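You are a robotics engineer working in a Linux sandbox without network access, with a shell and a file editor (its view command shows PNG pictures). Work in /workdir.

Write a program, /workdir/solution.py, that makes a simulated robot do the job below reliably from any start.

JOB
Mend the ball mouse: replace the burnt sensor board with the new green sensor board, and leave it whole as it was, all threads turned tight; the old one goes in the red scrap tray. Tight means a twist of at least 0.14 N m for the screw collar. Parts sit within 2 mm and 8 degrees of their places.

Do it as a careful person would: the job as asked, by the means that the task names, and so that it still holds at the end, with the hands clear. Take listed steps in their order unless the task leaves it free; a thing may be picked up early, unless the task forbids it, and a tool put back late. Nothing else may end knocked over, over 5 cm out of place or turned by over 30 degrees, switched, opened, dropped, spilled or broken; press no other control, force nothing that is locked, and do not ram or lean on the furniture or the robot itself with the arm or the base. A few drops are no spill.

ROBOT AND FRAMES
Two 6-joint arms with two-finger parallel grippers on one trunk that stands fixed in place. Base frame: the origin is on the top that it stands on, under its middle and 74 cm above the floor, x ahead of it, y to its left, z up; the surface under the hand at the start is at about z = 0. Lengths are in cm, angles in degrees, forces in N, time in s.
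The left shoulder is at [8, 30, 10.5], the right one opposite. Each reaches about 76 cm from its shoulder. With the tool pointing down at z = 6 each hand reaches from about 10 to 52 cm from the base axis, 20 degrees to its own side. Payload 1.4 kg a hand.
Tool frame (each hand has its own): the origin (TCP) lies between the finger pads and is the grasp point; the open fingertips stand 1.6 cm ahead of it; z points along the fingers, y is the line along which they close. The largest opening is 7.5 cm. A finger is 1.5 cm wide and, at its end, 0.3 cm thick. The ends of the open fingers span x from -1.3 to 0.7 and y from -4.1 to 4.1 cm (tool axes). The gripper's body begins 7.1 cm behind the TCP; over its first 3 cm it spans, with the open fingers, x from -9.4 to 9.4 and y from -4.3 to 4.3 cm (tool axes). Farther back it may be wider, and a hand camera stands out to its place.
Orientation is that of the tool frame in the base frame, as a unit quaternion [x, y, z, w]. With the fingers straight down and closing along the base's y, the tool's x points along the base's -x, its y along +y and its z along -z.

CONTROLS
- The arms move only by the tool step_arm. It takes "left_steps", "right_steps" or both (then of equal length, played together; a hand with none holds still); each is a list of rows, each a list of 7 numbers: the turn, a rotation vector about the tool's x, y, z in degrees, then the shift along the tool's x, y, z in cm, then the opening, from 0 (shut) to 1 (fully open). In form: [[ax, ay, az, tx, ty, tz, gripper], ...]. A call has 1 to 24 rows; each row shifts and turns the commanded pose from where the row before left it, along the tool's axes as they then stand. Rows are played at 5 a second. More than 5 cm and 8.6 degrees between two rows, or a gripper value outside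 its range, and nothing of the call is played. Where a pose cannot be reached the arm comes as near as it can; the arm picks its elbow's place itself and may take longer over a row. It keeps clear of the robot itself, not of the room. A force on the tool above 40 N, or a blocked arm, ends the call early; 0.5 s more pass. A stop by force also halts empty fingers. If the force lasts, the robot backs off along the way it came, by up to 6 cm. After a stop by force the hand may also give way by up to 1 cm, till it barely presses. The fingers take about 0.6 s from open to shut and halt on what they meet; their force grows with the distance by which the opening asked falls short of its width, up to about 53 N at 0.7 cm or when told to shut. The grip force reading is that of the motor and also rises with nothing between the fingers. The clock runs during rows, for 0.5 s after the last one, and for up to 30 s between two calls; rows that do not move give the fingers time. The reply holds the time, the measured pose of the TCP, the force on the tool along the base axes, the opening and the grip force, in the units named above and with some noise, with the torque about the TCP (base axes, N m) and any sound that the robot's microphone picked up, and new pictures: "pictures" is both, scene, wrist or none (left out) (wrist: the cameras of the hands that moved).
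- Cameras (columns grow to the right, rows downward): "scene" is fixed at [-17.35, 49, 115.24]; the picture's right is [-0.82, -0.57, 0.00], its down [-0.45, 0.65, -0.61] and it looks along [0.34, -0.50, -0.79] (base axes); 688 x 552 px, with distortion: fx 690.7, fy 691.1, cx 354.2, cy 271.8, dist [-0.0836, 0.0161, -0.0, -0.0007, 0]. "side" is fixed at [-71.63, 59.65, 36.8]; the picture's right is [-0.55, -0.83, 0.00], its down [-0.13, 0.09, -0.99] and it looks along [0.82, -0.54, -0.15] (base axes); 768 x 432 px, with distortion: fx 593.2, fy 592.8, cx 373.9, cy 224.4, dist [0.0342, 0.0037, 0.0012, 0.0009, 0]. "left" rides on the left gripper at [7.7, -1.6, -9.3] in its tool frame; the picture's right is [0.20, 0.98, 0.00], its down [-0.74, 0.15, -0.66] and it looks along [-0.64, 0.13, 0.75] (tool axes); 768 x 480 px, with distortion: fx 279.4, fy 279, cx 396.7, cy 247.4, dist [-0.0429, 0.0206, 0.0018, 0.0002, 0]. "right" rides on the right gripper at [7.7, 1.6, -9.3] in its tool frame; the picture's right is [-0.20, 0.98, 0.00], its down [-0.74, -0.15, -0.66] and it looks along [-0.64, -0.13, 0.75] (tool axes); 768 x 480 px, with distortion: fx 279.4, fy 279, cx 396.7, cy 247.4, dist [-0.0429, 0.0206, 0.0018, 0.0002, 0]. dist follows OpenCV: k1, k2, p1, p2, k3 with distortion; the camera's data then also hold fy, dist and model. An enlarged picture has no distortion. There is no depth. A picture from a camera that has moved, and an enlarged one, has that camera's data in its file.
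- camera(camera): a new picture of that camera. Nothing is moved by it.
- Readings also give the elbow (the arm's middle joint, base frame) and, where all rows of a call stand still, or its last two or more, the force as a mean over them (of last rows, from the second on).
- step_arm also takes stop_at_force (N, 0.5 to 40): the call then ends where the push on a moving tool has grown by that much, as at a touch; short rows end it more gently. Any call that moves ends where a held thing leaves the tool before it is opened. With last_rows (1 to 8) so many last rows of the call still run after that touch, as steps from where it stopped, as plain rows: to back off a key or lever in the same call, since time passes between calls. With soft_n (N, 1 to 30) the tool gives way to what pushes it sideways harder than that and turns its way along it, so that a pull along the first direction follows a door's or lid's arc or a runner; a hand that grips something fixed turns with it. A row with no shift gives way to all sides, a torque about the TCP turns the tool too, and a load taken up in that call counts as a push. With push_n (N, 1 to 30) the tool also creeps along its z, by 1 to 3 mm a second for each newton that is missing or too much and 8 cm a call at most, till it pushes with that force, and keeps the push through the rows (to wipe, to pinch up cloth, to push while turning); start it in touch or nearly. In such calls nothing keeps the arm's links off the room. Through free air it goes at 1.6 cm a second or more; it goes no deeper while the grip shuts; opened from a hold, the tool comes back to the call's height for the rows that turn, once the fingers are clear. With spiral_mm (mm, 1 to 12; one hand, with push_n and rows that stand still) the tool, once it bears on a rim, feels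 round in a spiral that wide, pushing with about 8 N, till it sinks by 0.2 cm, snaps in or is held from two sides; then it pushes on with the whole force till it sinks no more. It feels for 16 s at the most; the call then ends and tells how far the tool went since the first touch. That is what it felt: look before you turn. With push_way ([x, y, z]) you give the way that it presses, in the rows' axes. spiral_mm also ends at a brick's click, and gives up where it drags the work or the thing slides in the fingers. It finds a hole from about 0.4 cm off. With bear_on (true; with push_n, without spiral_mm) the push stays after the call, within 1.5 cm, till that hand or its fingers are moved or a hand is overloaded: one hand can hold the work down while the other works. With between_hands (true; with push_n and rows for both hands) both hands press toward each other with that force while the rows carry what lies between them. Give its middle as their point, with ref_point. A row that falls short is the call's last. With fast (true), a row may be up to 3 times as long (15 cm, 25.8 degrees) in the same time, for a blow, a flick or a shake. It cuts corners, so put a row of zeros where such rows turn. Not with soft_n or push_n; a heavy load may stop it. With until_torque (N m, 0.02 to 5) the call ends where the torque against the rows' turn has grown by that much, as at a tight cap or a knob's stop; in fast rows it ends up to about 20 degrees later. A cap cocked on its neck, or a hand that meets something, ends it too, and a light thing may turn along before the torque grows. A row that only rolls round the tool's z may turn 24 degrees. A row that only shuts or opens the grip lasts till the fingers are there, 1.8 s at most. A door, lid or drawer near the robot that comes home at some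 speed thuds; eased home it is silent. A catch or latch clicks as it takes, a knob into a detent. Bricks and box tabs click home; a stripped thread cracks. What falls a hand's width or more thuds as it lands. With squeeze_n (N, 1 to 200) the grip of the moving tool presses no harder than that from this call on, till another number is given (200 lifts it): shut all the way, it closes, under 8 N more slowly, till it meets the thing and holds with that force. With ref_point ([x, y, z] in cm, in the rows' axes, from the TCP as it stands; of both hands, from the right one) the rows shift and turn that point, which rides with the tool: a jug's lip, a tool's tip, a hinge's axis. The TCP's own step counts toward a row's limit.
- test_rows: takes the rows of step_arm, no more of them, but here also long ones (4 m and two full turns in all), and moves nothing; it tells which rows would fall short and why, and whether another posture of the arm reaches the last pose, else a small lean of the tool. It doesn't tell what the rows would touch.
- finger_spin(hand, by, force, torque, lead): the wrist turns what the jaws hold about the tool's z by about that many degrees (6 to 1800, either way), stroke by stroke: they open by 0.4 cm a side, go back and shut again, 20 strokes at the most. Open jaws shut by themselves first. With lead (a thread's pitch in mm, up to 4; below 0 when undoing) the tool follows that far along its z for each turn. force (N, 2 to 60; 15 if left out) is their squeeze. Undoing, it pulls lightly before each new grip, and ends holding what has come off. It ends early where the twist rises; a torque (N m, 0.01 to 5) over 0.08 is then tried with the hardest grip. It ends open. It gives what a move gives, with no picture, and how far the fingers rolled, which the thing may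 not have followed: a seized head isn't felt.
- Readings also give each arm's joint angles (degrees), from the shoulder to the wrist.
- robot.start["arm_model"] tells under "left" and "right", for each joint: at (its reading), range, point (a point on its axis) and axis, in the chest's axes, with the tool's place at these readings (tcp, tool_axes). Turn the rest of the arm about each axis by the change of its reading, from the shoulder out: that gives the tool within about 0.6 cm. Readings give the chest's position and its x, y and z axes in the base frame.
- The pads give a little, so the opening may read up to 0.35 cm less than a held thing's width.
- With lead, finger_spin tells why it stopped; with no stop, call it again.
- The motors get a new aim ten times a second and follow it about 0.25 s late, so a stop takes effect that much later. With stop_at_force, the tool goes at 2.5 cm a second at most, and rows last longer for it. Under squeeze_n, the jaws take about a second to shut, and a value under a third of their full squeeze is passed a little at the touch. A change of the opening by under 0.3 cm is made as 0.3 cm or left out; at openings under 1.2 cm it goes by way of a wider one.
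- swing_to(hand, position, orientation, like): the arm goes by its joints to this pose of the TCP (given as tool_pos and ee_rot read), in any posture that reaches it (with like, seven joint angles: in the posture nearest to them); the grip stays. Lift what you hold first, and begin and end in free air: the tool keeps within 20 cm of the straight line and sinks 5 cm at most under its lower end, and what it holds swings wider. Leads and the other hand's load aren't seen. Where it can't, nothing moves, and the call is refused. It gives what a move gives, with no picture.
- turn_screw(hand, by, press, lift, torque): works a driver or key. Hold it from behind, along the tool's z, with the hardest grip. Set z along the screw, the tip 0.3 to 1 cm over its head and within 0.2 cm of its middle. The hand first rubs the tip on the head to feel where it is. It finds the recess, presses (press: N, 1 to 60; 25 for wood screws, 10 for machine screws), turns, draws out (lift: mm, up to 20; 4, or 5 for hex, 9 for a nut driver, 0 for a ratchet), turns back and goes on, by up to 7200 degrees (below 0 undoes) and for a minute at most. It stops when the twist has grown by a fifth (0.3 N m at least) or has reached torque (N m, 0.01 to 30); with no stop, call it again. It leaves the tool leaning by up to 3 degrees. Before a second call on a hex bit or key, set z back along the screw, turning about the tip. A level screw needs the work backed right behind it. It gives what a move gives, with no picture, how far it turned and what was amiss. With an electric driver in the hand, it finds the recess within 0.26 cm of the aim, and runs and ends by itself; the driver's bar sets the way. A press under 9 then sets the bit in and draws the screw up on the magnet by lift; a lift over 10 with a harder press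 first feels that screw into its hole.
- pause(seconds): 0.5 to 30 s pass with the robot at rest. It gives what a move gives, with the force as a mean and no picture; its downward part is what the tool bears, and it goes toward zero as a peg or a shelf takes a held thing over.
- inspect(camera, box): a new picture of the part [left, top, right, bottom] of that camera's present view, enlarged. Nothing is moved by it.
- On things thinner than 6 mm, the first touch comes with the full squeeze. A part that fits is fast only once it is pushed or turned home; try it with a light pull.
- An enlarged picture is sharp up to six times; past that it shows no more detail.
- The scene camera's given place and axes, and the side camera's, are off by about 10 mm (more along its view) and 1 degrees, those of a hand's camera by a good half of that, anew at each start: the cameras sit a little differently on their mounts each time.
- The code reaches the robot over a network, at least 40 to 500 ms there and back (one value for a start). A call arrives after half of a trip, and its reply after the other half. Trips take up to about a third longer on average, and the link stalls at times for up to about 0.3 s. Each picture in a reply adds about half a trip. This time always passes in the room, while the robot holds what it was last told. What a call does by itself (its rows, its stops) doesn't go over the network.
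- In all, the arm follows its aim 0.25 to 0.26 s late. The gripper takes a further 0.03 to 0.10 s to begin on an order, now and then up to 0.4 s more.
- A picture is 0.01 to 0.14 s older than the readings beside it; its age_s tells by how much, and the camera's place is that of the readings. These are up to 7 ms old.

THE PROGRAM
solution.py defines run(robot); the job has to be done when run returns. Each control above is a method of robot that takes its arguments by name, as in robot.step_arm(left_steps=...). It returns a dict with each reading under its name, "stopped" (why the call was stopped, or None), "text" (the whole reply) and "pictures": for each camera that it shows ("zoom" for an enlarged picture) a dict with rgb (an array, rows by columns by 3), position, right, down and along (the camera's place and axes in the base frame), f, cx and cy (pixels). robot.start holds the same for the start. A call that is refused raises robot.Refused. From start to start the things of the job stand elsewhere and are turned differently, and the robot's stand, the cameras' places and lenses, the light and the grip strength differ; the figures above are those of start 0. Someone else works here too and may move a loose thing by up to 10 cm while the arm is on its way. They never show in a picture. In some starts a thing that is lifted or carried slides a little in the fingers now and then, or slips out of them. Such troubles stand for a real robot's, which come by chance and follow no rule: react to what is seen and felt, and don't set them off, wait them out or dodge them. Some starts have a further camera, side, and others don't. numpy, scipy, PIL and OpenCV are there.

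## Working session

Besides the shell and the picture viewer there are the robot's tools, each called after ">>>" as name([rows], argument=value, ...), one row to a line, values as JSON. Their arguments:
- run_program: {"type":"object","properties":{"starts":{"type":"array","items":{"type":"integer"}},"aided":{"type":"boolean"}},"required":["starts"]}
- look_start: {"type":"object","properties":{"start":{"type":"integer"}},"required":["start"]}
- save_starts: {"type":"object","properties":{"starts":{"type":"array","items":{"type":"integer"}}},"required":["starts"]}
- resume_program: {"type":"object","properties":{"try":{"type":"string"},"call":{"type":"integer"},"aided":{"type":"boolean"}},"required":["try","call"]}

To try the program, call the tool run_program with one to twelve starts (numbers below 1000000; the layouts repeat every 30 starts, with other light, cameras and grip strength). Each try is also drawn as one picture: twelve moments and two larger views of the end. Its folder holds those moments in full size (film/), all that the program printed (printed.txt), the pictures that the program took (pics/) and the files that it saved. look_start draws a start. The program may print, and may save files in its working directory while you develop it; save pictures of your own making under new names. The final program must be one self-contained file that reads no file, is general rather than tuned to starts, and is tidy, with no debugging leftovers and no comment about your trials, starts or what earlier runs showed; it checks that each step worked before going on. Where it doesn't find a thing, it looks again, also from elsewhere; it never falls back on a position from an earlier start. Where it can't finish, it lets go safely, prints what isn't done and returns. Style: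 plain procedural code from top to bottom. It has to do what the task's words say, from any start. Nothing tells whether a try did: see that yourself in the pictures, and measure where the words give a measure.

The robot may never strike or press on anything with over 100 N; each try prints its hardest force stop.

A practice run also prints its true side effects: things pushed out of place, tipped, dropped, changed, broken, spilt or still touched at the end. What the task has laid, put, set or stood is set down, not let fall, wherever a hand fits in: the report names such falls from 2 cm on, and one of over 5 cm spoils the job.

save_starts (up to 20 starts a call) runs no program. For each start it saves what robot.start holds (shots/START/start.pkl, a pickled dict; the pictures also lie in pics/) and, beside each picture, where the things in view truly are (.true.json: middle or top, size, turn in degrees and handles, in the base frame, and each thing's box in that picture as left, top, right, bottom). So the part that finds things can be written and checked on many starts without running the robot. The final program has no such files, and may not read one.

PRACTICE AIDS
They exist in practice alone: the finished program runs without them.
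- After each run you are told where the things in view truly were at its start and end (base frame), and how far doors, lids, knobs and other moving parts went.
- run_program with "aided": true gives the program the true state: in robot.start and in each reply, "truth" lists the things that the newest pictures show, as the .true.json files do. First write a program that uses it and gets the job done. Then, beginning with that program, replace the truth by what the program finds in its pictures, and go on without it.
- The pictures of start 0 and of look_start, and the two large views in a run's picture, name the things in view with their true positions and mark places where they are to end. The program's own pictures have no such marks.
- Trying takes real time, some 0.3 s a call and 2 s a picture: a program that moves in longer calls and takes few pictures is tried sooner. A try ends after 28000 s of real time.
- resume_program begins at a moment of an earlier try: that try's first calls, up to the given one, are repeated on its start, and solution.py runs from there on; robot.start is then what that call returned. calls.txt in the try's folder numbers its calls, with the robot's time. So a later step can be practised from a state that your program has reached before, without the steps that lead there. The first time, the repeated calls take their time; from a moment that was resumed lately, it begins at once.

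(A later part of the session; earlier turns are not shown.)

```bash
cd /workdir && sed -n 1,50p runs/032_start210/dbg.txt | cut -c1-220; ls runs/032_start210 | head -60
```

```text
[1 0s] calibrate left q 1.00 [ 8.64 -1.39 -9.26] [ 7.76 -1.67 -9.35]
[3 2s] calibrate right q 0.93 [ 7.74  1.15 -8.74] [ 7.8   1.59 -9.43]
[5 7s] travel right [ 19.88 -22.05  16.06] goal [ 20. -22.  16.]
[6 7s] calibrate right q 0.94 [ 7.7   1.1  -8.78] [ 7.8   1.59 -9.43]
[8 7s] sight right mouse 2.5 True q 0.79 [ 33.48 -10.15   0.12] yaw 85.1 lean 0.1
[8 7s] sight right ring 2.5 False q 0.79 
[9 7s] sight right ring 2.5 False q 0.31 
[10 7s] sight right ring 2.5 True q 1.00 [32.68  8.43  0.39] yaw -0.1 lean 0.0
[11 7s] sight right green board 2.5 True q 0.86 [30.49  1.37  1.39] yaw -84.5 lean 0.3
[12 7s] sight right tray 2.5 True q 0.83 [ 32.53 -37.11   0.23] yaw -65.7 lean 2.1
[13 16s] travel right [20.08 -4.91 16.15] goal [20. -5. 16.]
[14 16s] calibrate right q 0.84 [ 7.7   1.1  -8.78] [ 7.8   1.59 -9.43]
[16 16s] sight right mouse 3 True q 0.85 [32.16 -9.91  0.  ] yaw 85.9 lean 0.1
[18 23s] travel left [19.76 21.92 16.  ] goal [20. 22. 16.]
[19 23s] calibrate left q 1.00 [ 8.64 -1.39 -9.26] [ 7.76 -1.67 -9.35]
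[21 23s] sight left mouse 3 True q 0.81 [ 28.47 -13.     0.18] yaw 92.4 lean 0.1
[22 27s] travel left [19.81  5.31 15.92] goal [20.  5. 16.]
[23 27s] calibrate left q 1.00 [ 8.64 -1.39 -9.26] [ 7.76 -1.67 -9.35]
[25 27s] sight left mouse 3 True q 0.81 [ 26.77 -10.94  -0.26] yaw 89.6 lean 5.2
[25 27s] errors [  0.16   1.11   0.64   2.46  -3.83  -0.06  -0.08   0.14   0.65   0.05   0.01  -0.    -0.    -0.07  26.77 -10.94 -90.41] [  0.05   1.13  -1.42  -2.94   0.2   -0.69   0.64  -0.34  -0.16  -0.47  -0.07   0.0
[25 27s] PRINT done: find the parts
[25 27s] sweep ('right', np.float64(-52.45861432910437), np.float64(137.54138567089564))
[28 36s] travel right [ 26.73 -10.92  12.18] goal [ 27.21 -10.81  12.02]
[29 36s] sight right mouse 2.5 False q 0.24 
[30 36s] sight right mouse 4.0 False q 0.38 
[33 40s] sight right mouse 2.5 True q 0.92 [33.32 -9.6   0.02] yaw 85.9 lean 0.3
[33 40s] SEARCHED mouse [33.32 -9.6   0.02] yaw 85.9 lean 0.3 False
[33 40s] PRINT once more: the mouse was not where it was expected
[33 40s] sweep ('right', np.float64(-58.25071211153256), np.float64(131.74928788846745))
[35 45s] travel right [33.4  -9.63 12.66] goal [33.38 -9.66 12.32]
[36 45s] sight right mouse 2.5 True q 0.93 [33.13 -9.53 -0.04] yaw 88.7 lean 0.2
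[38 47s] sight right mouse 0.6 True q 0.99 [32.99 -9.34 -0.01] yaw 89.4 lean 0.1
[39 47s] sight right collar 0.4 True q 0.86 [-0.01 -0.01  1.65] yaw -0.0 lean 0.3 in mouse
[41 50s] sight right mouse 0.6 True q 1.00 [32.99 -9.29 -0.01] yaw 89.3 lean 0.1
[45 53s] sight right mouse 0.4 True q 1.00 [33.03 -9.38  0.  ] yaw 89.2 lean 0.2
[46 53s] sight right collar 0.4 True q 0.83 [ 0.   -0.02  1.66] yaw -0.0 lean 0.5 in mouse
[46 53s] COLLAR 0.007 yaw -58 mouse yaw 89.2
[47 56s] shut 5.74 26.6 F [0.6 1.3 0. ]
[49 63s] rolled None to 131.3 [-0.03  0.28  0.01] [0.9 1.3 5. ]
[50 63s] sight right mouse 0.4 True q 1.00 [32.98 -9.33  0.04] yaw 89.3 lean 0.1
[51 63s] sight right collar 0.8 True q 0.90 [-0.    0.01  1.76] yaw 0.0 lean 0.1 in mouse
[52 65s] sweep ('right', np.float64(-57.53734023115974), np.float64(132.46265976884027))
[55 72s] sight right mouse 0.6 True q 0.99 [32.97 -9.33 -0.02] yaw 89.3 lean 0.1
[61 77s] sight right mouse 0.4 True q 1.00 [32.98 -9.34 -0.01] yaw 89.2 lean 0.1
[62 77s] sight right collar 0.4 True q 0.91 [ 0.01 -0.02  1.76] yaw 0.0 lean 0.3 in mouse
[62 77s] COLLAR 0.113 yaw -58 mouse yaw 89.2
[63 80s] shut 5.8 31.4 F [-5.9 -1.3  0.7]
[65 87s] rolled None to 132.2 [-0.23  0.38 -0.07] [2.8 2.2 2.3]
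[66 87s] sight right mouse 0.4 True q 1.00 [33.   -9.33  0.04] yaw 89.2 lean 0.1
[67 87s] sight right collar 0.8 True q 0.90 [-0.    0.01  1.86] yaw 0.0 lean 0.1 in mouse
calls.txt
dbg.txt
f0001_fingers_99.jpg
f0003_fingers_91.jpg
f0006_fingers_93.jpg
f0008_mouse_44.jpg
f0008_mouse_45.jpg
f0008_mouse_77.jpg
f0009_ring_30.jpg
f0010_ring_98.jpg
f0011_green_52.jpg
f0011_green_60.jpg
f0011_green_85.jpg
f0012_tray_47.jpg
f0012_tray_82.jpg
f0014_fingers_83.jpg
f0016_mouse_81.jpg
f0016_mouse_83.jpg
f0019_fingers_99.jpg
f0021_mouse_61.jpg
f0021_mouse_80.jpg
f0023_fingers_99.jpg
f0025_mouse_59.jpg
f0025_mouse_80.jpg
f0029_mouse_19.jpg
f0029_mouse_23.jpg
f0030_mouse_35.jpg
f0030_mouse_37.jpg
f0033_mouse_53.jpg
f0033_mouse_54.jpg
f0033_mouse_91.jpg
f0036_mouse_91.jpg
f0038_mouse_97.jpg
f0039_collar_85.jpg
f0041_mouse_99.jpg
f0045_mouse_99.jpg
f0046_collar_81.jpg
f0050_mouse_99.jpg
f0051_collar_88.jpg
f0055_mouse_98.jpg
f0061_mouse_99.jpg
f0062_collar_90.jpg
f0066_mouse_99.jpg
f0067_collar_88.jpg
f0071_mouse_99.jpg
f0073_mouse_99.jpg
f0074_collar_80.jpg
f0078_mouse_99.jpg
f0079_collar_84.jpg
f0083_mouse_98.jpg
f0085_mouse_99.jpg
f0086_collar_87.jpg
f0090_mouse_99.jpg
f0091_collar_79.jpg
f0093_mouse_99.jpg
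f0094_collar_78.jpg
f0097_collar_79.jpg
f0102_mouse_98.jpg
f0103_collar_89.jpg
f0105_mouse_99.jpg
```

```bash
cd /workdir && cat dev/p3.py
```

```text
# ---------------------------------------------------------------- picking and placing

def grasp_of(name, yaw, tilt):
    """The part's pose in the tool frame when it is gripped at this yaw and tilt."""
    axes = downward(yaw, tilt)
    tip = THINGS[name]['tip'] + .6 * np.sin(np.radians(tilt))
    return inverse(pose(axes, [0, 0, tip] - axes @ FINGERTIP))


def stack_top(without=None):
    return max([PIN_TOP] + [seat[2, 3] + THINGS[name]['height'] for name, seat in STACK.items() if name != without])


def headroom(name, where):
    """How far a part has to rise to come clear of the place where it rests."""
    if where == 'mouse':
        return stack_top(name) - THINGS[name]['seat'] + .7
    return 1.5 if where == 'table' else THINGS[where]['height'] + 1


def awkwardness(hand, name, where, T):
    """A cost for holding a part with the tool at T: for nearness to joint limits and to other things."""
    slack = min(posture(hand, raised(T, height))[1] for height in (0, headroom(name, where)))
    apart = [np.linalg.norm(difference(barred, T).reshape(2, 3), axis=1) for barred in ARMS[hand]['barred']]
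    if slack < 3 or any(angle < 50 and distance < 7 for angle, distance in apart):
        return np.inf
    skip = [name, where] + (list(STACK) if where == 'mouse' else [])
    points = apply(T, gripper_points(min(THINGS[name]['width'] + PLAY, FULL_GAP)))
    room = clearance(points[points[:, 2] > T[2, 3]], obstacles(skip)).min()
    return max(0, 4 - room) ** 2 / 4 + max(0, 15 - slack) / 10 + np.hypot(T[0, 3] - 6, T[1, 3] - 30 * SIDE[hand]) / 10


def free_spot(hand, name, near, margin):
    """A place on the bare table, if possible with this margin round the part, and close to near."""
    reach = np.hypot(*(CELLS[:, :2] - [6, 30 * SIDE[hand]]).T)
    spots = CELLS[ROOM['bare'] & (reach > 19) & (reach < 37) & (CELLS[:, 0] > 13) & (CELLS[:, 0] < 38)]
    unseen = CELLS[~ROOM['seen'] & ~ROOM['bare'], :2]
    things = np.vstack([obstacles([name]), np.c_[unseen, np.tile([-4, 99], (len(unseen), 1))]])
    room = clearance(spots, things) - THINGS[name]['radius']
    if not (room > 2).any():
        return None
    return spots[np.argmax(np.minimum(room, margin) - .06 * np.linalg.norm(spots - near, axis=1))]


def anchor(where):
    """The frame of a destination; the table's is the base frame."""
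    return PLACES.get(where, np.eye(4))


def best_berth(hand, name, where, grasp, onward=None):
    """The cost and the pose, in the frame of its destination, at which to put a part down."""
    if where != 'table':
        place = (0, 0, {'mouse': THINGS[name]['seat'], 'tray': .4, 'ring': .1}[where])
    else:
        place = free_spot(hand, name, PLACES[onward or 'mouse'][:3, 3], 3.5 if onward else 6)
    if place is None:
        return np.inf, None
    yaws = {0: 0, 180: 20} if where == 'mouse' and THINGS[name]['keyed'] else dict.fromkeys(range(0, 360, 30), 0)
    berths = [(pose((0, 0, yaw), place), cost) for yaw, cost in yaws.items()]
    return min(((cost + awkwardness(hand, name, where, anchor(where) @ berth @ inverse(grasp)), berth)
                for berth, cost in berths), key=lambda option: option[0])


def choose_grasp(name, where):
    """The hand and grasp that suit both taking the part and putting it at its destination."""
    source = 'mouse' if name in STACK else 'table'
    yaws = range(0, 360, 180 if THINGS[name]['keyed'] else 30)
    options = []
    for hand in ARMS:
        for tilt in (0,) if name == 'collar' else (0, 10, 20):
            grasps = [grasp_of(name, yaw, tilt) for yaw in yaws]
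            costs = [awkwardness(hand, name, source, PLACES[name] @ inverse(grasp)) for grasp in grasps]
            for i in np.argsort(costs)[:2]:
                if costs[i] < np.inf:
                    onward = min(best_berth(hand, name, where, grasps[i])[0], 100)
                    options.append((costs[i] + onward + tilt / 10 + ARMS[hand]['away'] / 2, hand, grasps[i]))
    if not options:
        raise Stuck('the %s is out of reach' % name)
    return min(options, key=lambda option: option[0])[1:]


def look_again(hand, *names):
    """Find things that are not as expected, and begin the step again."""
    move(hand, raised(tool(hand), max(3, 12 - tool(hand)[2, 3])))
    for name in names:
        search(hand, name)
    raise Retry('the %s was not where it was expected' % names[-1])


def locate(hand, name, span):
    """Measure a thing where it should be. At the smallest span a part is between the fingers and may not show."""
    if name in STACK:
        locate(hand, 'mouse', span)
        seen = name == 'ball' or sight(hand, name) or span > .5 and sight(hand, name, 1.5)
    else:
        seen = sight(hand, name, span) or sight(hand, name, span + 1.5)
    if not seen and (span > .5 or name in LANDMARKS):
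        look_again(hand, name)


def take_hold(hand, name):
    """Shut the fingers on a part; if the gap is not its width, look for it again."""
    thing = THINGS[name]
    shut_hand(hand, thing['squeeze'])
    if abs(reading(hand, 'finger_gap') - thing['width'] + .1) > .35:
        open_hand(hand, thing['width'] + PLAY)
        look_again(hand, name)


def held_offset(hand, berth):
    """The held part's place, reckoned from a berth in the mouse."""
    return (inverse(PLACES['mouse'] @ berth) @ tool(hand) @ ARMS[hand]['grasp'])[:3, 3]


def lift_out(hand, name):
    """Draw the gripped part straight up out of the mouse; if the mouse comes along, set it back."""
    arm, berth = ARMS[hand], STACK.pop(name)
    top = headroom(name, 'mouse') + THINGS[name]['seat'] - berth[2, 3]
    for height in np.linspace(0, top, int(top) + 2)[1:]:
        sight(hand, 'mouse')
        move(hand, PLACES['mouse'] @ raised(berth, height) @ inverse(arm['grasp']))
        if height < 1.2:
            move(hand, PLACES['mouse'] @ raised(berth, height) @ inverse(arm['grasp']))
            seen = sight(hand, 'mouse') or sight(hand, 'mouse', 1.5)
            if not seen or held_offset(hand, berth)[2] < height / 3:
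                touch_down(hand, 2.5)
                let_go(hand)
                STACK[name] = berth
                raise Retry('the %s did not come off' % name)


def pick(hand, name, grasp):
    """Close in on a part by sight, grip it and lift it clear."""
    thing, arm = THINGS[name], ARMS[hand]
    top = stack_top() - PLACES[name][2, 3] if name in STACK else thing['height']
    clear = top - thing['tip']

    def aim(height):
        return PLACES[name] @ pose(place=(0, 0, height)) @ inverse(grasp)

    open_hand(hand, thing['width'] + PLAY)
    travel(hand, aim(clear + 3))
    locate(hand, name, 2.5)
    move(hand, aim(clear + .8), within=.25)
    locate(hand, name, .6)
    for _ in range(4):
        move(hand, aim(0), within=.08)
        locate(hand, name, .4)
        if (np.abs(difference(aim(0), tool(hand))[3:]) < np.multiply(thing['height'] ** .5, [.13, .1, .08])).all():
            break
    take_hold(hand, name)
    arm.update(holds=name, grasp=grasp)
    sight_held(hand)
    if name in STACK:
        lift_out(hand, name)
    else:
        move(hand, raised(tool(hand), 2))


def touch_down(hand, farthest):
    """Lower the held part until the arm lags behind its orders, then ease off."""
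    start, ordered = tool(hand), 0
    while ordered < farthest:
        here = tool(hand)
        move(hand, raised(start, here[2, 3] - start[2, 3] - .2))
        ordered += .2
        lag = ordered - (start[2, 3] - tool(hand)[2, 3])
        if lag > .5:
            move(hand, raised(tool(hand), lag - .2))
            return


def let_go(hand):
    name = ARMS[hand]['holds']
    PLACES[name] = tool(hand) @ ARMS[hand]['grasp']
    open_hand(hand, THINGS[name]['width'] + PLAY)


def insert(hand, name, berth):
    """Lower the held part into the mouse by sight, centring it anew above each ledge it has to pass."""
    thing, arm = THINGS[name], ARMS[hand]

    def aim(height):
        return PLACES['mouse'] @ raised(berth, height) @ inverse(arm['grasp'])

    move(hand, aim(thing['ledges'][0] + .6), within=.15)
    sight_held(hand)
    lag, waits = 0, 0
    for _ in range(45):
        locate(hand, 'mouse', .4)
        x, y, z = held_offset(hand, berth)
        ledge = next((ledge for ledge in thing['ledges'] if z > ledge - .08), None)
        if z < .06 or lag > .6:
            sight_held(hand)
            z = held_offset(hand, berth)[2]
            if z < thing['home']:
                move(hand, raised(tool(hand), max(0, lag - .2)))
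                return
            move(hand, aim(z + .5), within=.15)
            lag, waits = 0, 0
            continue
        if ledge is None:
            height = max(z - .4, -.15)
        elif z > ledge + .45 or np.hypot(x, y) > .04 + .008 * waits and z > ledge + .08:
            height, waits = max(z - .8, ledge + .22), waits + 1
        else:
            height, waits = z - .35, 0
        move(hand, aim(height))
        lag = max(0, lag + held_offset(hand, berth)[2] - height - .04) if height < z - .1 else lag
    raise Retry('the %s does not go in' % name)


def arrived(name, where):
    """Whether a part, as last measured, lies where it should."""
    thing = THINGS[name]
    T = inverse(anchor(where)) @ PLACES[name]
    x, y, z = T[:3, 3]
    if where == 'table':
        return clearance(np.array([[x, y, 0]]), columns([name]))[0] > thing['radius'] + 1.5
    if where == 'tray':
        return abs(x) < 4 and abs(y) < 3 and z < 1.2
    if name == 'ball':
        return np.hypot(x, y) < .6 and abs(z - thing['seat'] * (where == 'mouse')) < .8
    return (np.hypot(x, y) < .19 and abs(z - thing['seat']) < thing['home'] and lean(T) < 4
            and not (thing['keyed'] and abs(wrap(heading(T[:, 0]), 180)) > 7))


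def put_down(hand, name, where, onward=None):
    """Put the held part at its destination, let go, and look where it lies."""
    thing, arm = THINGS[name], ARMS[hand]
    sight_held(hand)
    cost, berth = best_berth(hand, name, where, arm['grasp'], onward)
    if cost == np.inf and where == 'table':
        raise Stuck('there is no room for the %s' % name)
    if cost == np.inf:
        put_down(hand, name, 'table', where)
        raise Retry('the %s needs another grip' % name)

    def aim(height):
        return anchor(where) @ raised(berth, height) @ inverse(arm['grasp'])

    travel(hand, aim(headroom(name, where) + 1.3))
    if where == 'table':
        chart(overview(hand), berth[:2, 3])
        if clearance(berth[None, :3, 3], obstacles([name]))[0] < thing['radius'] + .5:
            raise Retry('the place for the %s is taken' % name)
    else:
        locate(hand, where, 2.5)
        move(hand, aim(headroom(name, where) + .5), within=.3)
        locate(hand, where, .6)
    sight_held(hand)
    if where == 'mouse' and thing['ledges']:
        insert(hand, name, berth)
    else:
        move(hand, aim(.9 if where == 'table' else .5), within=.12)
        touch_down(hand, 2.6)
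    let_go(hand)
    if where == 'mouse':
        STACK[name] = berth
    rise = stack_top() - thing['seat'] if where == 'mouse' else thing['height']
    move(hand, raised(tool(hand), rise - thing['tip'] + 1))
    if where != 'table':
        locate(hand, where, .6)
    if not sight(hand, name, .8):
        search(hand, name)


def transfer(name, where):
    """Take a part to the mouse, the tray, the ring or a free place on the table."""
    hand = next((hand for hand in ARMS if ARMS[hand]['holds'] == name), None)
    if hand and lost(hand):
        let_go(hand)
        move(hand, raised(tool(hand), 4))
        search(hand, name)
        hand = None
    if not hand and arrived(name, where):
        return
    if not hand:
        if name == 'collar' and name in STACK and collar_height() < THINGS[name]['home']:
            unscrew()
        hand, grasp = choose_grasp(name, where)
        pick(hand, name, grasp)
    put_down(hand, name, where)
    if not arrived(name, where):
        raise Retry('the %s is not in its place' % name)


# ---------------------------------------------------------------- the screw collar

def collar_grip(yaw):
    """The tool's pose round the collar, at a yaw of the base frame."""
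    mouse = PLACES['mouse']
    collar = mouse @ pose((0, 0, yaw - heading(mouse[:, 0])), (0, 0, THINGS['collar']['seat'] + .2))
    return collar @ inverse(grasp_of('collar', 0, 0))


def collar_sweep():
    """The hand that turns the collar, and the widest range of yaws that is free for it."""
    place = PLACES['mouse'][:3, 3]
    hand = max(ARMS, key=lambda hand: SIDE[hand] * place[1] - 3 * ARMS[hand]['away'])
    things = obstacles(['mouse', *STACK])
    widest, stretch = [], []
    for yaw in bearing(hand, place) + np.arange(-95, 96, 10):
        T = collar_grip(yaw)
        free = posture(hand, T)[1] > 3 and clearance(apply(T, gripper_points(FULL_GAP)), things).min() > -1
        stretch = stretch + [yaw] if free else []
        widest = max(widest, stretch, key=len)
    if len(widest) < 5:
        raise Stuck('there is no room to turn the collar')
    return hand, widest[0], widest[-1]


def tool_yaw(hand):
    """The tool's yaw, counted so that it does not wrap within the wrist's range."""
    outward = bearing(hand, PLACES['mouse'][:3, 3])
    return outward + wrap(heading(-tool(hand)[:3, 0]) - outward)


def roll_to(hand, yaw, press=0, step=7, **options):
    """Turn the tool about the collar's axis, aiming lower by press."""
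    start = tool_yaw(hand)
    yaws = np.linspace(start, yaw, int(abs(yaw - start) / step) + 2)[1:]
    return follow(hand, [posture(hand, raised(collar_grip(yaw), -press))[0] for yaw in yaws], **options)


def locate_collar(hand, span):
    """Measure the mouse and its collar, which has to stand on the thread."""
    locate(hand, 'mouse', span)
    seen = sight(hand, 'collar') or sight(hand, 'collar', 1.5)
    if not seen or np.hypot(*STACK['collar'][:2, 3]) > .5 or collar_height() > 1:
        look_again(hand, 'mouse', 'collar')


def straddle_collar(hand, yaw):
    """Bring the open fingers round the collar at this yaw, and measure how high it stands."""
    if np.linalg.norm(tool(hand)[:3, 3] - collar_grip(yaw)[:3, 3]) > 1.2:
        open_hand(hand, FULL_GAP)
        travel(hand, raised(collar_grip(yaw), 7.5))
        locate(hand, 'mouse', 2.5)
        move(hand, raised(collar_grip(yaw), 5.5), within=.25)
        locate_collar(hand, .6)
        move(hand, collar_grip(yaw))
    else:
        roll_to(hand, yaw)
    locate(hand, 'mouse', .6)
    move(hand, collar_grip(yaw), within=.1)
    locate_collar(hand, .4)


def comes_up(hand):
    """If the gripped collar is at the end of its thread, pull lightly and tell whether it rises."""
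    for pull in (0, .35, .35):
        if pull:
            move(hand, raised(tool(hand), pull))
        if not (sight(hand, 'mouse') and sight(hand, 'collar', .8)) or collar_height() < THREAD - .05:
            break
        if collar_height() > THREAD + .12:
            move(hand, raised(tool(hand), THREAD - collar_height()))
            return True
    return False


def unscrew():
    """Turn the collar back, stroke by stroke, pulling lightly where the thread may run out."""
    for _ in range(16):
        hand, low, high = collar_sweep()
        straddle_collar(hand, low)
        ending = collar_height() + PITCH * (high - low) / 360 > THREAD - .05
        take_hold(hand, 'collar')
        try:
            if ending:
                roll_to(hand, high, press=-.5, step=5, until_torque=.15)
            elif collar_height() > .08:
                roll_to(hand, high, press=-.1, until_torque=.25)
            else:
                roll_to(hand, high, press=.4)
            loose = comes_up(hand)
        finally:
            open_hand(hand, FULL_GAP)
        if loose:
            sight(hand, 'collar', .8)
            move(hand, raised(tool(hand), 6))
            return
    raise Stuck('the collar does not come loose')


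def tighten(hand, low, drag):
    """Creep on with the gripped collar; tell whether the twist, less the wrist's drag, shows its seat."""
    twists = []
    for _ in range(int((tool_yaw(hand) - low) / 1.3)):
        play(hand, [[0, 0, 1.3, 0, 0, 0]] + [np.zeros(6)] * 3)
        twists.append(reading(hand, 'ft_torque')[2] - drag)
        fingers_slide = sum(twist > TIGHT - .1 for twist in twists) > 25
        if twists[-1] > TIGHT or fingers_slide:
            return True
    return False


def screw_on():
    """Screw the collar down until it is tight on its seat."""
    transfer('collar', 'mouse')
    turned, drags, tight = 0, [], False
    while not tight and turned < 2200:
        hand, low, high = collar_sweep()
        straddle_collar(hand, high)
        take_hold(hand, 'collar')
        try:
            if not roll_to(hand, low, press=.5, step=7 if collar_height() > .15 else 4, until_torque=.12):
                drags.append(reading(hand, 'ft_torque')[2])
            tight = tighten(hand, low, np.clip(min(drags, default=.05), 0, .15))
        finally:
            open_hand(hand, FULL_GAP)
        turned += high - low
    straddle_collar(hand, tool_yaw(hand))
    move(hand, raised(tool(hand), 7))
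    if not tight or collar_height() > .12:
        persist(transfer, 'collar', 'table')
        raise Retry('the collar did not run down onto its seat')


# ---------------------------------------------------------------- the job

def begin(robot):
    """Take each arm's model, camera and readings from the start."""
    start = robot.start
    ROOM.update(robot=robot, readings={}, stands=[], foreign=np.zeros((0, 2)),
                seen=np.zeros(len(CELLS), bool), bare=np.zeros(len(CELLS), bool))
    for hand in SIDE:
        model = start['arm_model'][hand]
        axes, points, zero, limits = (np.array(model[key], float)[list(JOINTS)]
                                      for key in ('axis', 'point', 'at', 'range'))
        u, _, v = np.linalg.svd(np.transpose(model['tool_axes']))
        ARMS[hand] = {
            'chest': pose(np.transpose(start['chest axes']), start['chest position']),
            'axes': axes / np.linalg.norm(axes, axis=1)[:, None], 'points': points, 'zero': zero,
            'limits': limits.T, 'tool': pose(u @ v, model['tcp']),
            'errors': np.zeros(17), 'landmark': None, 'learnt at': zero,
            'doubt': np.diag([1.5] * 3 + [2] * 3 + [.7] * 5 + [.3] * 3 + [1] * 3) ** 2,
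            'lens': start['pictures'][hand], 'calibrated': 0, 'gap': FULL_GAP,
            'holds': None, 'away': True, 'barred': []}
    note(start)
    for hand, arm in ARMS.items():
        arm['mount'] = arm['read mount'] = inverse(read_pose(hand)) @ camera_pose(start['pictures'][hand])


def persist(step, *arguments):
    """Carry out a step, beginning it again after a mishap."""
    for _ in range(10):
        try:
            return step(*arguments)
        except Retry as trouble:
            print('once more:', trouble)
    raise Stuck('a step failed again and again')


def stand_down(hand):
    """Set down whatever the hand still holds, and take the hand away."""
    arm = ARMS[hand]
    if arm['holds'] and not lost(hand):
        try:
            put_down(hand, arm['holds'], 'table')
        except (Retry, Stuck):
            if arm['holds'] and not lost(hand):
                touch_down(hand, 20)
    if arm['gap'] == 0:
        open_hand(hand, reading(hand, 'finger_gap') + PLAY)
    if not arm['away']:
        withdraw(hand)


def run(robot):
    steps = [('find the parts', survey),
             ('take the collar off', transfer, 'collar', 'table'),
             ('put the ball on its ring', transfer, 'ball', 'ring'),
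             ('take the cup off', transfer, 'cup', 'table'),
             ('take the lens off', transfer, 'lens', 'table'),
             ('put the burnt board in the tray', transfer, 'burnt board', 'tray'),
             ('fit the green board', transfer, 'green board', 'mouse'),
             ('fit the lens', transfer, 'lens', 'mouse'),
             ('fit the cup', transfer, 'cup', 'mouse'),
             ('put the ball back', transfer, 'ball', 'mouse'),
             ('screw the collar tight', screw_on)]
    begin(robot)
    try:
        while steps:
            persist(*steps[0][1:])
            print('done:', steps.pop(0)[0])
    except (Stuck, robot.Refused) as trouble:
        print('stopped: %s; not done: %s' % (trouble, ', '.join(step[0] for step in steps)))
    for hand in sorted(ARMS, key=lambda hand: ARMS[hand]['away']):
        try:
            persist(stand_down, hand)
        except (Stuck, robot.Refused) as trouble:
            print('the %s hand is not clear: %s' % (hand, trouble))
```

```bash
cd /workdir && cat dev/p2.py
```

```text
# ---------------------------------------------------------------- the arms

def chain(hand, joints):
    """The tool's pose at these joint angles, and how each joint turns and shifts it."""
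    arm = ARMS[hand]
    T, axes, points = arm['chest'], [], []
    for axis, point, angle in zip(arm['axes'], arm['points'], joints - arm['zero']):
        axes.append(T[:3, :3] @ axis)
        points.append(apply(T, point))
        rotation = turn(axis * angle)
        T = T @ pose(rotation, point - rotation @ point)
    T = T @ arm['tool']
    return T, np.vstack([np.transpose(axes), np.radians(np.cross(axes, T[:3, 3] - points)).T])


def corrected(hand, joints, errors=None):
    """Like chain, for where the tool truly is: with joint offsets, sag and the tool's own offset."""
    errors = ARMS[hand]['errors'] if errors is None else errors
    shoulder, elbow = np.radians([joints[1], joints[1] + joints[2] - 90])
    sag = [0, errors[6] * np.sin(shoulder), errors[7] * np.cos(elbow), 0, 0, 0]
    T, slopes = chain(hand, joints + errors[:6] + sag)
    return T @ pose(errors[8:11], errors[11:14]), slopes


def solve(model, hand, goal, joints):
    """Joint angles that put the tool at the goal, and how far they stay from their limits."""
    for _ in range(15):
        T, slopes = model(hand, joints)
        step = np.linalg.lstsq(slopes, difference(goal, T), rcond=None)[0]
        joints = joints + step / max(1, np.abs(step).max() / 25)
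        if np.abs(step).max() < .02:
            low, high = ARMS[hand]['limits']
            return joints, min((joints - low).min(), (high - joints).min())
    return joints, -99


def bearing(hand, place):
    """The heading of a place from the hand's shoulder."""
    return heading(place[:2] - [6, 30 * SIDE[hand]])


def posture(hand, goal):
    """The joint angles, elbow up, that put the tool at the goal, and their slack to the limits."""
    outward = bearing(hand, goal[:3, 3])
    roll = wrap(heading(-goal[:3, 0]) - outward)
    return solve(corrected, hand, goal, np.array([-outward * SIDE[hand], 20, 90, 70, 90, roll * SIDE[hand]]))


def leaning_posture(hand, goal):
    """The posture for the goal, with the tool leaning outward as far as the wrist needs."""
    axis = turn((0, 0, bearing(hand, goal[:3, 3]))) @ [0, -1, 0]
    for tilt in range(0, 45, 2):
        joints, slack = posture(hand, pose(turn(axis * tilt) @ goal[:3, :3], goal[:3, 3]))
        if slack > 2:
            return joints
    raise Retry('a place is out of reach')


def tool(hand):
    return corrected(hand, ARMS[hand]['joints'])[0]


def eye(hand):
    return tool(hand) @ ARMS[hand]['mount']


def reading(hand, name):
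    return np.array(ROOM['readings'][hand + '_' + name], float)


def read_pose(hand):
    *vector, w = reading(hand, 'ee_rot')
    size = np.linalg.norm(vector)
    return pose(np.array(vector) / size * np.degrees(2 * np.arctan2(size, w)), reading(hand, 'tool_pos'))


def note(reply):
    """Keep a reply's readings, and the joint angles that match its tool poses."""
    ROOM['readings'].update(reply)
    for hand, arm in ARMS.items():
        arm['joints'] = solve(chain, hand, read_pose(hand), reading(hand, 'joint angles')[list(JOINTS)])[0]


def lost(hand):
    """Whether the part that the hand held is no longer between its fingers."""
    name = ARMS[hand]['holds']
    return name is not None and reading(hand, 'finger_gap') < THINGS[name]['width'] * .8 - .2


def play(hand, rows, **options):
    """Play rows of turn and shift; give the reason if they were stopped."""
    arm = ARMS[hand]
    rows = [[*map(float, row), arm['gap'] / FULL_GAP] for row in rows]
    for first in range(0, len(rows), 24):
        reply = ROOM['robot'].step_arm(**{hand + '_steps': rows[first:first + 24]}, **options)
        note(reply)
        if reply['stopped']:
            break
    if lost(hand):
        raise Retry('the %s slipped out' % arm['holds'])
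    return reply['stopped']


def steps_between(hand, first, last, count):
    poses = [chain(hand, joints)[0] for joints in np.linspace(first, last, count + 1)]
    steps = [inverse(a) @ b for a, b in zip(poses, poses[1:])]
    return np.array([np.r_[angles(step[:3, :3]), step[:3, 3]] for step in steps])


def follow(hand, postures, stride=2.5, **options):
    """Go through the postures, each joint moving evenly between them."""
    rows = []
    for first, last in zip([ARMS[hand]['joints']] + postures, postures):
        sizes = np.linalg.norm(steps_between(hand, first, last, 6).reshape(6, 2, 3), axis=2)
        rows.extend(steps_between(hand, first, last, int((6 * sizes / [7.5, stride]).max()) + 1))
    return play(hand, rows, **options)


def move(hand, goal, within=None, stride=1.5):
    """Move the tool straight to the goal; with within, correct until it rests that near."""
    for _ in range(6):
        start = tool(hand)
        way = difference(goal, start)
        count = int(np.linalg.norm(way[3:]) / 3) + 1
        stops = [pose(turn(way[:3] * part) @ start[:3, :3], start[:3, 3] + way[3:] * part)
                 for part in np.arange(1, count + 1) / count]
        if follow(hand, [leaning_posture(hand, stop) for stop in stops], stride):
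            raise Retry('the %s hand met something' % hand)
        short = np.linalg.norm(difference(goal, tool(hand))[3:])
        if not within or short < within:
            return
    if short > 1.2:
        ARMS[hand]['barred'].append(goal)
        raise Retry('the %s hand cannot get there' % hand)


def open_hand(hand, gap):
    ARMS[hand].update(holds=None, gap=float(min(gap, FULL_GAP)))
    play(hand, [np.zeros(6)])


def shut_hand(hand, squeeze):
    ARMS[hand]['gap'] = 0.0
    play(hand, [np.zeros(6)], squeeze_n=squeeze)


def columns(skip=()):
    """The known things as upright cylinders: x, y, radius, top."""
    found = [(*T[:2, 3], THINGS[name]['radius'], max(T[2, 3], 0) + THINGS[name]['height'])
             for name, T in PLACES.items() if name not in skip]
    if 'mouse' in PLACES and 'mouse' not in skip:
        found.append((*PLACES['mouse'][:2, 3], 2.5, PIN_TOP))
    return np.array(found + ROOM['stands']).reshape(-1, 4)


def obstacles(skip=()):
    """The known things, the robot, and whatever else stands on the table, taken to be tall."""
    strange = CELLS[ROOM['seen'] & ~ROOM['bare'], :2]
    return np.vstack([columns(skip), ROBOT_COLUMNS, np.c_[strange, np.tile([.5, 99], (len(strange), 1))]])


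def clearance(points, cylinders):
    """For each point, its distance from the nearest cylinder."""
    apart = np.linalg.norm(points[:, None, :2] - cylinders[:, :2], axis=2) - cylinders[:, 2]
    return np.maximum(apart, points[:, None, 2] - cylinders[:, 3]).min(1, initial=99)


def gripper_points(gap):
    fingers = [part(gap, side) for part in (finger, finger_root) for side in (-1, 1)]
    body = np.mgrid[-9.4:9.4:5j, -4.3:4.3:3j, -7.1:-7.1:1j].reshape(3, -1).T
    return np.vstack(fingers + [body])


def swing(hand, goal):
    """Carry the tool to the goal, no higher than it takes to pass over the things on the way."""
    arm, start = ARMS[hand], tool(hand)
    points = gripper_points(arm['gap'])
    lowest = min(start[2, 3], goal[2, 3])
    if arm['holds']:
        points = np.vstack([points, apply(arm['grasp'], circle(THINGS[arm['holds']]['radius'], 0, count=8))])
    elif np.linalg.norm((goal - start)[:2, 3]) > 4:
        lowest = max(lowest, 9)
    things = columns([arm['holds']]) + [0, 0, 1.5, 0]
    for height in np.arange(lowest, max(lowest, 16) + 1):
        ends = [raised(T, max(0, height - T[2, 3])) for T in (start, goal)]
        first, last = (leaning_posture(hand, T) for T in ends)
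        swept = [apply(corrected(hand, joints)[0], points) for joints in np.linspace(first, last, 14)]
        if clearance(np.vstack(swept), things).min() > 1.3:
            break
    if ends[0][2, 3] > start[2, 3] + .2:
        move(hand, ends[0])
    if follow(hand, [last]):
        raise Retry('the %s hand met something' % hand)


def withdraw(hand):
    """Take the hand back to its own side, clear of the work."""
    swing(hand, pose(downward(0), (25, 33 * SIDE[hand], 16)))
    ARMS[hand]['away'] = True


def travel(hand, goal):
    """Bring the hand over the goal, once the other one is out of its way."""
    for other in ARMS:
        if other != hand and not ARMS[other]['away']:
            withdraw(other)
    ARMS[hand]['away'] = False
    swing(hand, goal)


# ---------------------------------------------------------------- seeing

def camera_pose(picture):
    axes = np.array([picture['right'], picture['down'], picture['along']], float).T
    u, _, v = np.linalg.svd(axes)
    return pose(u @ v, picture['position'])


def photograph(hand, middle=None, radius=None):
    """A picture of the hand's camera: its whole view, or enlarged round a point of the base frame."""
    arm = ARMS[hand]
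    if middle is None:
        picture = dict(ROOM['robot'].camera(camera=hand)['pictures'][hand])
    else:
        lens = arm['lens']
        size = np.array(lens['rgb'].shape[1::-1])
        point = apply(inverse(eye(hand)), middle)
        point[2] = max(point[2], .3 * np.linalg.norm(point))
        half = np.clip(radius * lens['f'] * np.linalg.norm(point) / point[2] ** 2, 40, size[1] / 2)
        centre = np.clip(project(lens, point), half, size - half)
        box = [int(value) for value in (*(centre - half), *(centre + half))]
        picture = dict(ROOM['robot'].inspect(camera=hand, box=box)['pictures']['zoom'])
    arm['joints'] = solve(chain, hand, camera_pose(picture) @ inverse(arm['read mount']), arm['joints'])[0]
    return picture


def close_up(hand, thing, T, span):
    half = thing['height'] / 2
    return photograph(hand, apply(T, [0, 0, half]), np.hypot(thing['radius'], half) + thing['margin'] + span)


def screens_for(hand, name):
    """What may hide the named thing from the hand's camera: the fingers and the other parts."""
    arm = ARMS[hand]
    at_tool, at_base = inverse(arm['mount']), inverse(eye(hand))
    gap = reading(hand, 'finger_gap')
    screens = [(faces(part(gap, side)), at_tool, .06) for part in (finger, finger_root) for side in (-1, 1)]
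    order = list(BODIES)
    for other in order[order.index(name) + 1 if name in order else 0:]:
        if other in PLACES and other != arm['holds'] and not (name == 'mouse' and other in STACK):
            screens += [(piece, at_base @ PLACES[other], -.03) for piece in BODIES[other]]
    if arm['holds'] not in (None, name):
        screens += [(piece, at_tool @ arm['grasp'], .12) for piece in BODIES[arm['holds']]]
    return screens


def calibrate(hand):
    """Find where the camera sits from the outline of the fingertips; give the fit's quality."""
    arm = ARMS[hand]
    gap = reading(hand, 'finger_gap')
    tips = dict(edges=[(finger(gap, side), DARK) for side in (-1, 1)], solids=[], above=-.7, radius=2.5, height=1)
    picture = photograph(hand, tool(hand)[:3, 3], 6.5)
    T, quality = measure(picture, tips, inverse(arm['read mount']), [], 2.2, [0], (.3, .3, .3, 1, 1, 1))
    if quality > arm['calibrated']:
        arm.update(mount=inverse(T), calibrated=quality)


def learn(hand, name, T):
    """Update the arm's errors (a Kalman filter) from a sighting of a thing that lies on the table."""
    arm = ARMS[hand]
    errors, doubt = arm['errors'], arm['doubt']

    def misfit(trial):
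        seen = corrected(hand, arm['joints'], trial)[0] @ arm['mount'] @ T
        return np.r_[np.degrees(seen[:2, 2]), seen[2, 3], seen[:2, 3] - trial[14:16],
                     wrap(heading(seen[:, 0]) - trial[16], 180)]

    travelled = np.abs(arm['joints'] - arm['learnt at'])
    doubt[:6, :6] += np.diag(.006 + .001 * travelled)
    doubt[14:, 14:] += np.diag([.03, .03, .2]) ** 2
    wobble = .5 + .006 * travelled[5]    # a roll of the wrist may shift the tool unnoticed
    landmark_moved = np.abs(misfit(errors)[3:] / [wobble, wobble, 1.5]).max() > 1
    if landmark_moved or name != arm['landmark']:
        errors[14:] += misfit(errors)[3:]
        doubt[14:], doubt[:, 14:] = 0, 0
        doubt[14:, 14:] = 100 * np.eye(3)
    miss = misfit(errors)
    slopes = np.stack([(misfit(errors + e * 1e-3) - miss) / 1e-3 for e in np.eye(17)], 1)
    noise = [.3, .3, .06, .04, .04, .2] if name == 'mouse' else [2, 2, .25, .15, .15, 50]
    expected = slopes @ doubt @ slopes.T + np.diag(noise) ** 2
    expected *= max(1, miss @ np.linalg.solve(expected, miss) / 16)
    gain = doubt @ slopes.T @ np.linalg.inv(expected)
    errors -= gain @ miss
    doubt -= gain @ slopes @ doubt
    arm.update({'landmark': name, 'learnt at': arm['joints']})


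def settle(name, T):
    """Record a thing's pose; the parts in the mouse go along with it."""
    PLACES[name] = T
    if name == 'mouse':
        PLACES.update({part: T @ seat for part, seat in STACK.items()})
    elif name in STACK:
        STACK[name] = inverse(PLACES['mouse']) @ T


def collar_height():
    """How far the collar stands above its seat."""
    return STACK['collar'][2, 3] - THINGS['collar']['seat']


def assembled_mouse(rough):
    """The mouse's base with the parts that hide it; a rough look also takes in a tight collar's outline."""
    thing = dict(THINGS['mouse'], turns=(3, 3, 6) if rough else (1, 1, 6))
    thing['solids'] = thing['solids'] + [(piece, seat) for part, seat in STACK.items() for piece in BODIES[part]]
    if 'cup' in STACK:
        thing['edges'] = thing['edges'][:1]
    if rough and 'collar' in STACK and abs(collar_height()) < .06:
        thing['edges'] = thing['edges'] + [(apply(STACK['collar'], shape), weight)
                                           for shape, weight in THINGS['collar']['edges']]
    return thing


def sight(hand, name, span=.4, guess=None):
    """Measure a thing that lies within span of its last place, or of a guess with unknown yaw."""
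    thing = assembled_mouse(span > 1.5) if name == 'mouse' else THINGS[name]
    expected = PLACES[name] if guess is None else guess
    expected = level(expected) if name in LANDMARKS else expected
    if not visible(ARMS[hand]['lens'], inverse(eye(hand)) @ expected, np.zeros((1, 3)), []).all():
        return False
    picture, screens = close_up(hand, thing, expected, span), screens_for(hand, name)

    def attempt(yaws, handicap=0, tilt=(0, 0, 0), freedom=1):
        start = nudged(inverse(eye(hand)) @ expected, np.r_[tilt, 0, 0, 0], [0, 0, thing['height'] / 2])
        spread = np.r_[np.multiply(thing['turns'], freedom), 1, 1, 1]
        T, quality = measure(picture, thing, start, screens, span, yaws if thing['keyed'] else [0], spread)
        return T, quality - handicap

    if not thing['keyed'] or span < 1:
        T, quality = attempt([0])
    elif guess is None:
        T, quality = best([attempt([-7, 0, 7]), attempt([83, 90, 97], handicap=.07)])
    else:
        T, quality = best(attempt(range(first, first + 60, 10)) for first in (0, 60, 120))
    may_lean = guess is not None and name in PLACES and name not in (*LANDMARKS, 'ball')
    if may_lean and quality < thing['sure']:
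        tilts = [(0, 0, 0), *circle(35, 0, count=6)]
        T, quality = best(attempt(range(0, 180, 20), .03, tilt, (4, 4, 2)) for tilt in tilts)
    framed, clear = (visible(picture, T, thing['edges'][0][0], some).mean() for some in ([], screens))
    if guess is None:
        convincing = min(quality, framed) > .55
    else:
        convincing = quality > thing['sure'] and framed > .85 and clear > .5
    if not convincing or lean(eye(hand) @ T) > (12 if name in LANDMARKS else 60):
        return False
    if name in LANDMARKS:
        learn(hand, name, T)
    settle(name, facing(eye(hand) @ T, PLACES.get(name, expected)))
    return True


def sight_held(hand):
    """Measure how the part sits in the fingers."""
    arm = ARMS[hand]
    thing = THINGS[arm['holds']]
    picture = close_up(hand, thing, tool(hand) @ arm['grasp'], 1)
    screens = screens_for(hand, arm['holds'])
    pivot = apply(arm['grasp'], [0, 0, thing['height'] / 2])
    fits = []
    for pitch in thing['turns'][1] * np.array([0, -3, 3, -6, 6]):
        guess = nudged(inverse(arm['mount']), np.r_[0, pitch, 0, 0, 0, 0], pivot) @ arm['grasp']
        fits.append(measure(picture, thing, guess, screens, 1, [0], (*thing['turns'], .5, .5, .5)))
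        if fits[-1][1] > .75:
            break
    T, quality = best(fits)
    if quality > .5:
        arm['grasp'] = arm['mount'] @ T
    return quality > .5


def overview(hand):
    """The colours in the camera's whole view, without the gripper."""
    arm = ARMS[hand]
    picture = photograph(hand)
    screens = [(solid, at, .4) for solid, at, margin in screens_for(hand, None) if margin > 0]
    shown = visible(picture, inverse(eye(hand)), CELLS, screens)
    u, v = project(picture, apply(inverse(eye(hand)), CELLS[shown])).round().astype(int).T
    if 'gain' not in arm:
        near = CELLS[shown, 0] < 36
        arm['gain'] = np.float32([1.5, 1.25, .9] / np.median(picture['rgb'][v[near], u[near]], axis=0))
    return dict(picture=picture, masks=colours(picture, arm['gain']), shown=shown, pixels=(v, u), eye=eye(hand))


def chart(view, near=None):
    """Mark the cells of the table that show bare wood; round a place, the new view overrules."""
    shown = view['shown']
    wood = np.zeros(len(CELLS), bool)
    wood[shown] = view['masks']['wood'][view['pixels']]
    for x, y, radius, top in columns([arm['holds'] for arm in ARMS.values()]):
        shown = shown & (np.hypot(*(CELLS[:, :2] - [x, y]).T) > radius + 2)
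        bulk = faces(lathe((radius + 1, 0), (radius + 1, top + 1), count=12) + [x, y, 0])
        shown &= ~hidden(bulk, view['eye'][:3, 3], CELLS, 0)
    if near is not None:
        shown = shown & (np.hypot(*(CELLS[:, :2] - near).T) < 7)
        ROOM['bare'][shown] = False
    ROOM['seen'] |= shown
    ROOM['bare'] |= wood


def patches(view, name):
    """Where a thing may lie, going by the patches of its colour and size; the likeliest place first."""
    thing, picture, camera = THINGS[name], view['picture'], view['eye']
    mask = cv2.morphologyEx(view['masks'][thing['colour']].astype(np.uint8), cv2.MORPH_OPEN, np.ones((2, 2)))
    mask = cv2.morphologyEx(mask, cv2.MORPH_CLOSE, np.ones((5, 5)))
    fallen = name in BODIES and name in PLACES
    alike = [apply(T, [0, 0, THINGS[other]['height'] / 2]) - camera[:3, 3] for other, T in PLACES.items()
             if other not in (name, 'tray') and thing['colour'] in ('dark', 'white')]
    places = []
    for outline in cv2.findContours(mask, cv2.RETR_EXTERNAL, cv2.CHAIN_APPROX_SIMPLE)[0]:
        patch = cv2.moments(cv2.convexHull(outline))
        if patch['m00'] < 30:
            continue
        in_camera = ray(picture, (patch['m10'] / patch['m00'], patch['m01'] / patch['m00']))
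        way = camera[:3, :3] @ in_camera
        fall = max(-way[2], .01)
        for floor in (THINGS['mouse']['height'], 0):
            distance = (camera[2, 3] - floor - thing['height'] / 2) / fall
            place = camera[:3, 3] + way * distance - [0, 0, thing['height'] / 2]
            if fallen and (np.abs(apply(inverse(PLACES['mouse']), place)[:2]) < [6.5, 5.5]).all():
                break
        area = patch['m00'] * (distance / picture['f']) ** 2 * in_camera[2] ** 3 / fall
        known = (any(np.linalg.norm(np.cross(way, other)) < 1.7 for other in alike)
                 or fallen and (np.linalg.norm(ROOM['foreign'] - place[:2], axis=1) < 1).any())
        if thing['area'][0] < area < thing['area'][1] and 4 < place[0] < 58 and abs(place[1]) < 62 and not known:
            places.append(place)
    last = PLACES[name][:3, 3] if name in PLACES else camera[:3, 3]
    places = sorted(places, key=lambda place: np.linalg.norm((place - last)[:2]))[:4]
    return places + ([apply(PLACES['mouse'], [0, 0, thing['seat'] + .5])] if fallen else [])


def spot(hand, name, places):
    """Whether the thing shows at one of these places; if so, its pose is recorded."""
    return any(sight(hand, name, 2.5, pose(place=place)) for place in places)


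def lookouts(hand):
    return [pose(downward(yaw * SIDE[hand]), (x, y * SIDE[hand], 16)) for x, y, yaw in LOOKOUTS]


def search(hand, name):
    """Find a thing that is not where it was: from here, from over each likely place, from the lookouts."""
    STACK.pop(name, None)
    lookers = [hand] + [other for other in ARMS if other != hand and not ARMS[hand]['holds']]
    stations = [(looker, lookout) for looker in lookers for lookout in lookouts(looker)]
    visited = []
    places = patches(overview(hand), name)
    while not spot(hand, name, places):
        for place in reversed(places):
            above = pose(downward(bearing(hand, place)), (*place[:2], 13))
            if posture(hand, above)[1] > 2 and all(np.linalg.norm(place - other) > 3 for other in visited):
                visited.append(place)
                stations.insert(0, (hand, above))
        if not stations:
            raise Stuck('the %s is not to be found' % name)
        hand, station = stations.pop(0)
        travel(hand, station)
        places = patches(overview(hand), name)
    if name in BODIES:
        seat = inverse(PLACES['mouse']) @ PLACES[name]
        if np.hypot(*seat[:2, 3]) < 2 and seat[2, 3] > THINGS[name]['seat'] - .6:
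            STACK[name] = seat


def survey():
    """Set up both hands, find the things of the job and chart the free table."""
    wanted = ('mouse', 'ring', 'green board', 'tray')
    for name in ('burnt board', 'lens', 'cup', 'ball', 'collar'):
        STACK[name] = pose(place=(0, 0, THINGS[name]['seat']))
    for hand in ARMS:
        calibrate(hand)
        withdraw(hand)
    views = []
    for hand in ('right', 'left'):
        for lookout in lookouts(hand)[:2]:
            travel(hand, lookout)
            calibrate(hand)
            view = overview(hand)
            if 'mouse' not in PLACES or not sight(hand, 'mouse', 3):
                spot(hand, 'mouse', patches(view, 'mouse'))
            for name in wanted[1:]:
                if name not in PLACES:
                    spot(hand, name, patches(view, name))
            views.append(view)
        if ARMS[hand]['calibrated'] < .5:
            raise Stuck('the %s camera does not show the fingers' % hand)
    for name in wanted:
        if name not in PLACES:
            search('left', name)
    PLACES['green board'] = facing(PLACES['green board'], PLACES['mouse'])
    ROOM['stands'].append((*PLACES['green board'][:2, 3], 3.6, 1.2))
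    for view in views:
        chart(view)
    ROOM['foreign'] = CELLS[ROOM['seen'] & ~ROOM['bare'], :2]
```

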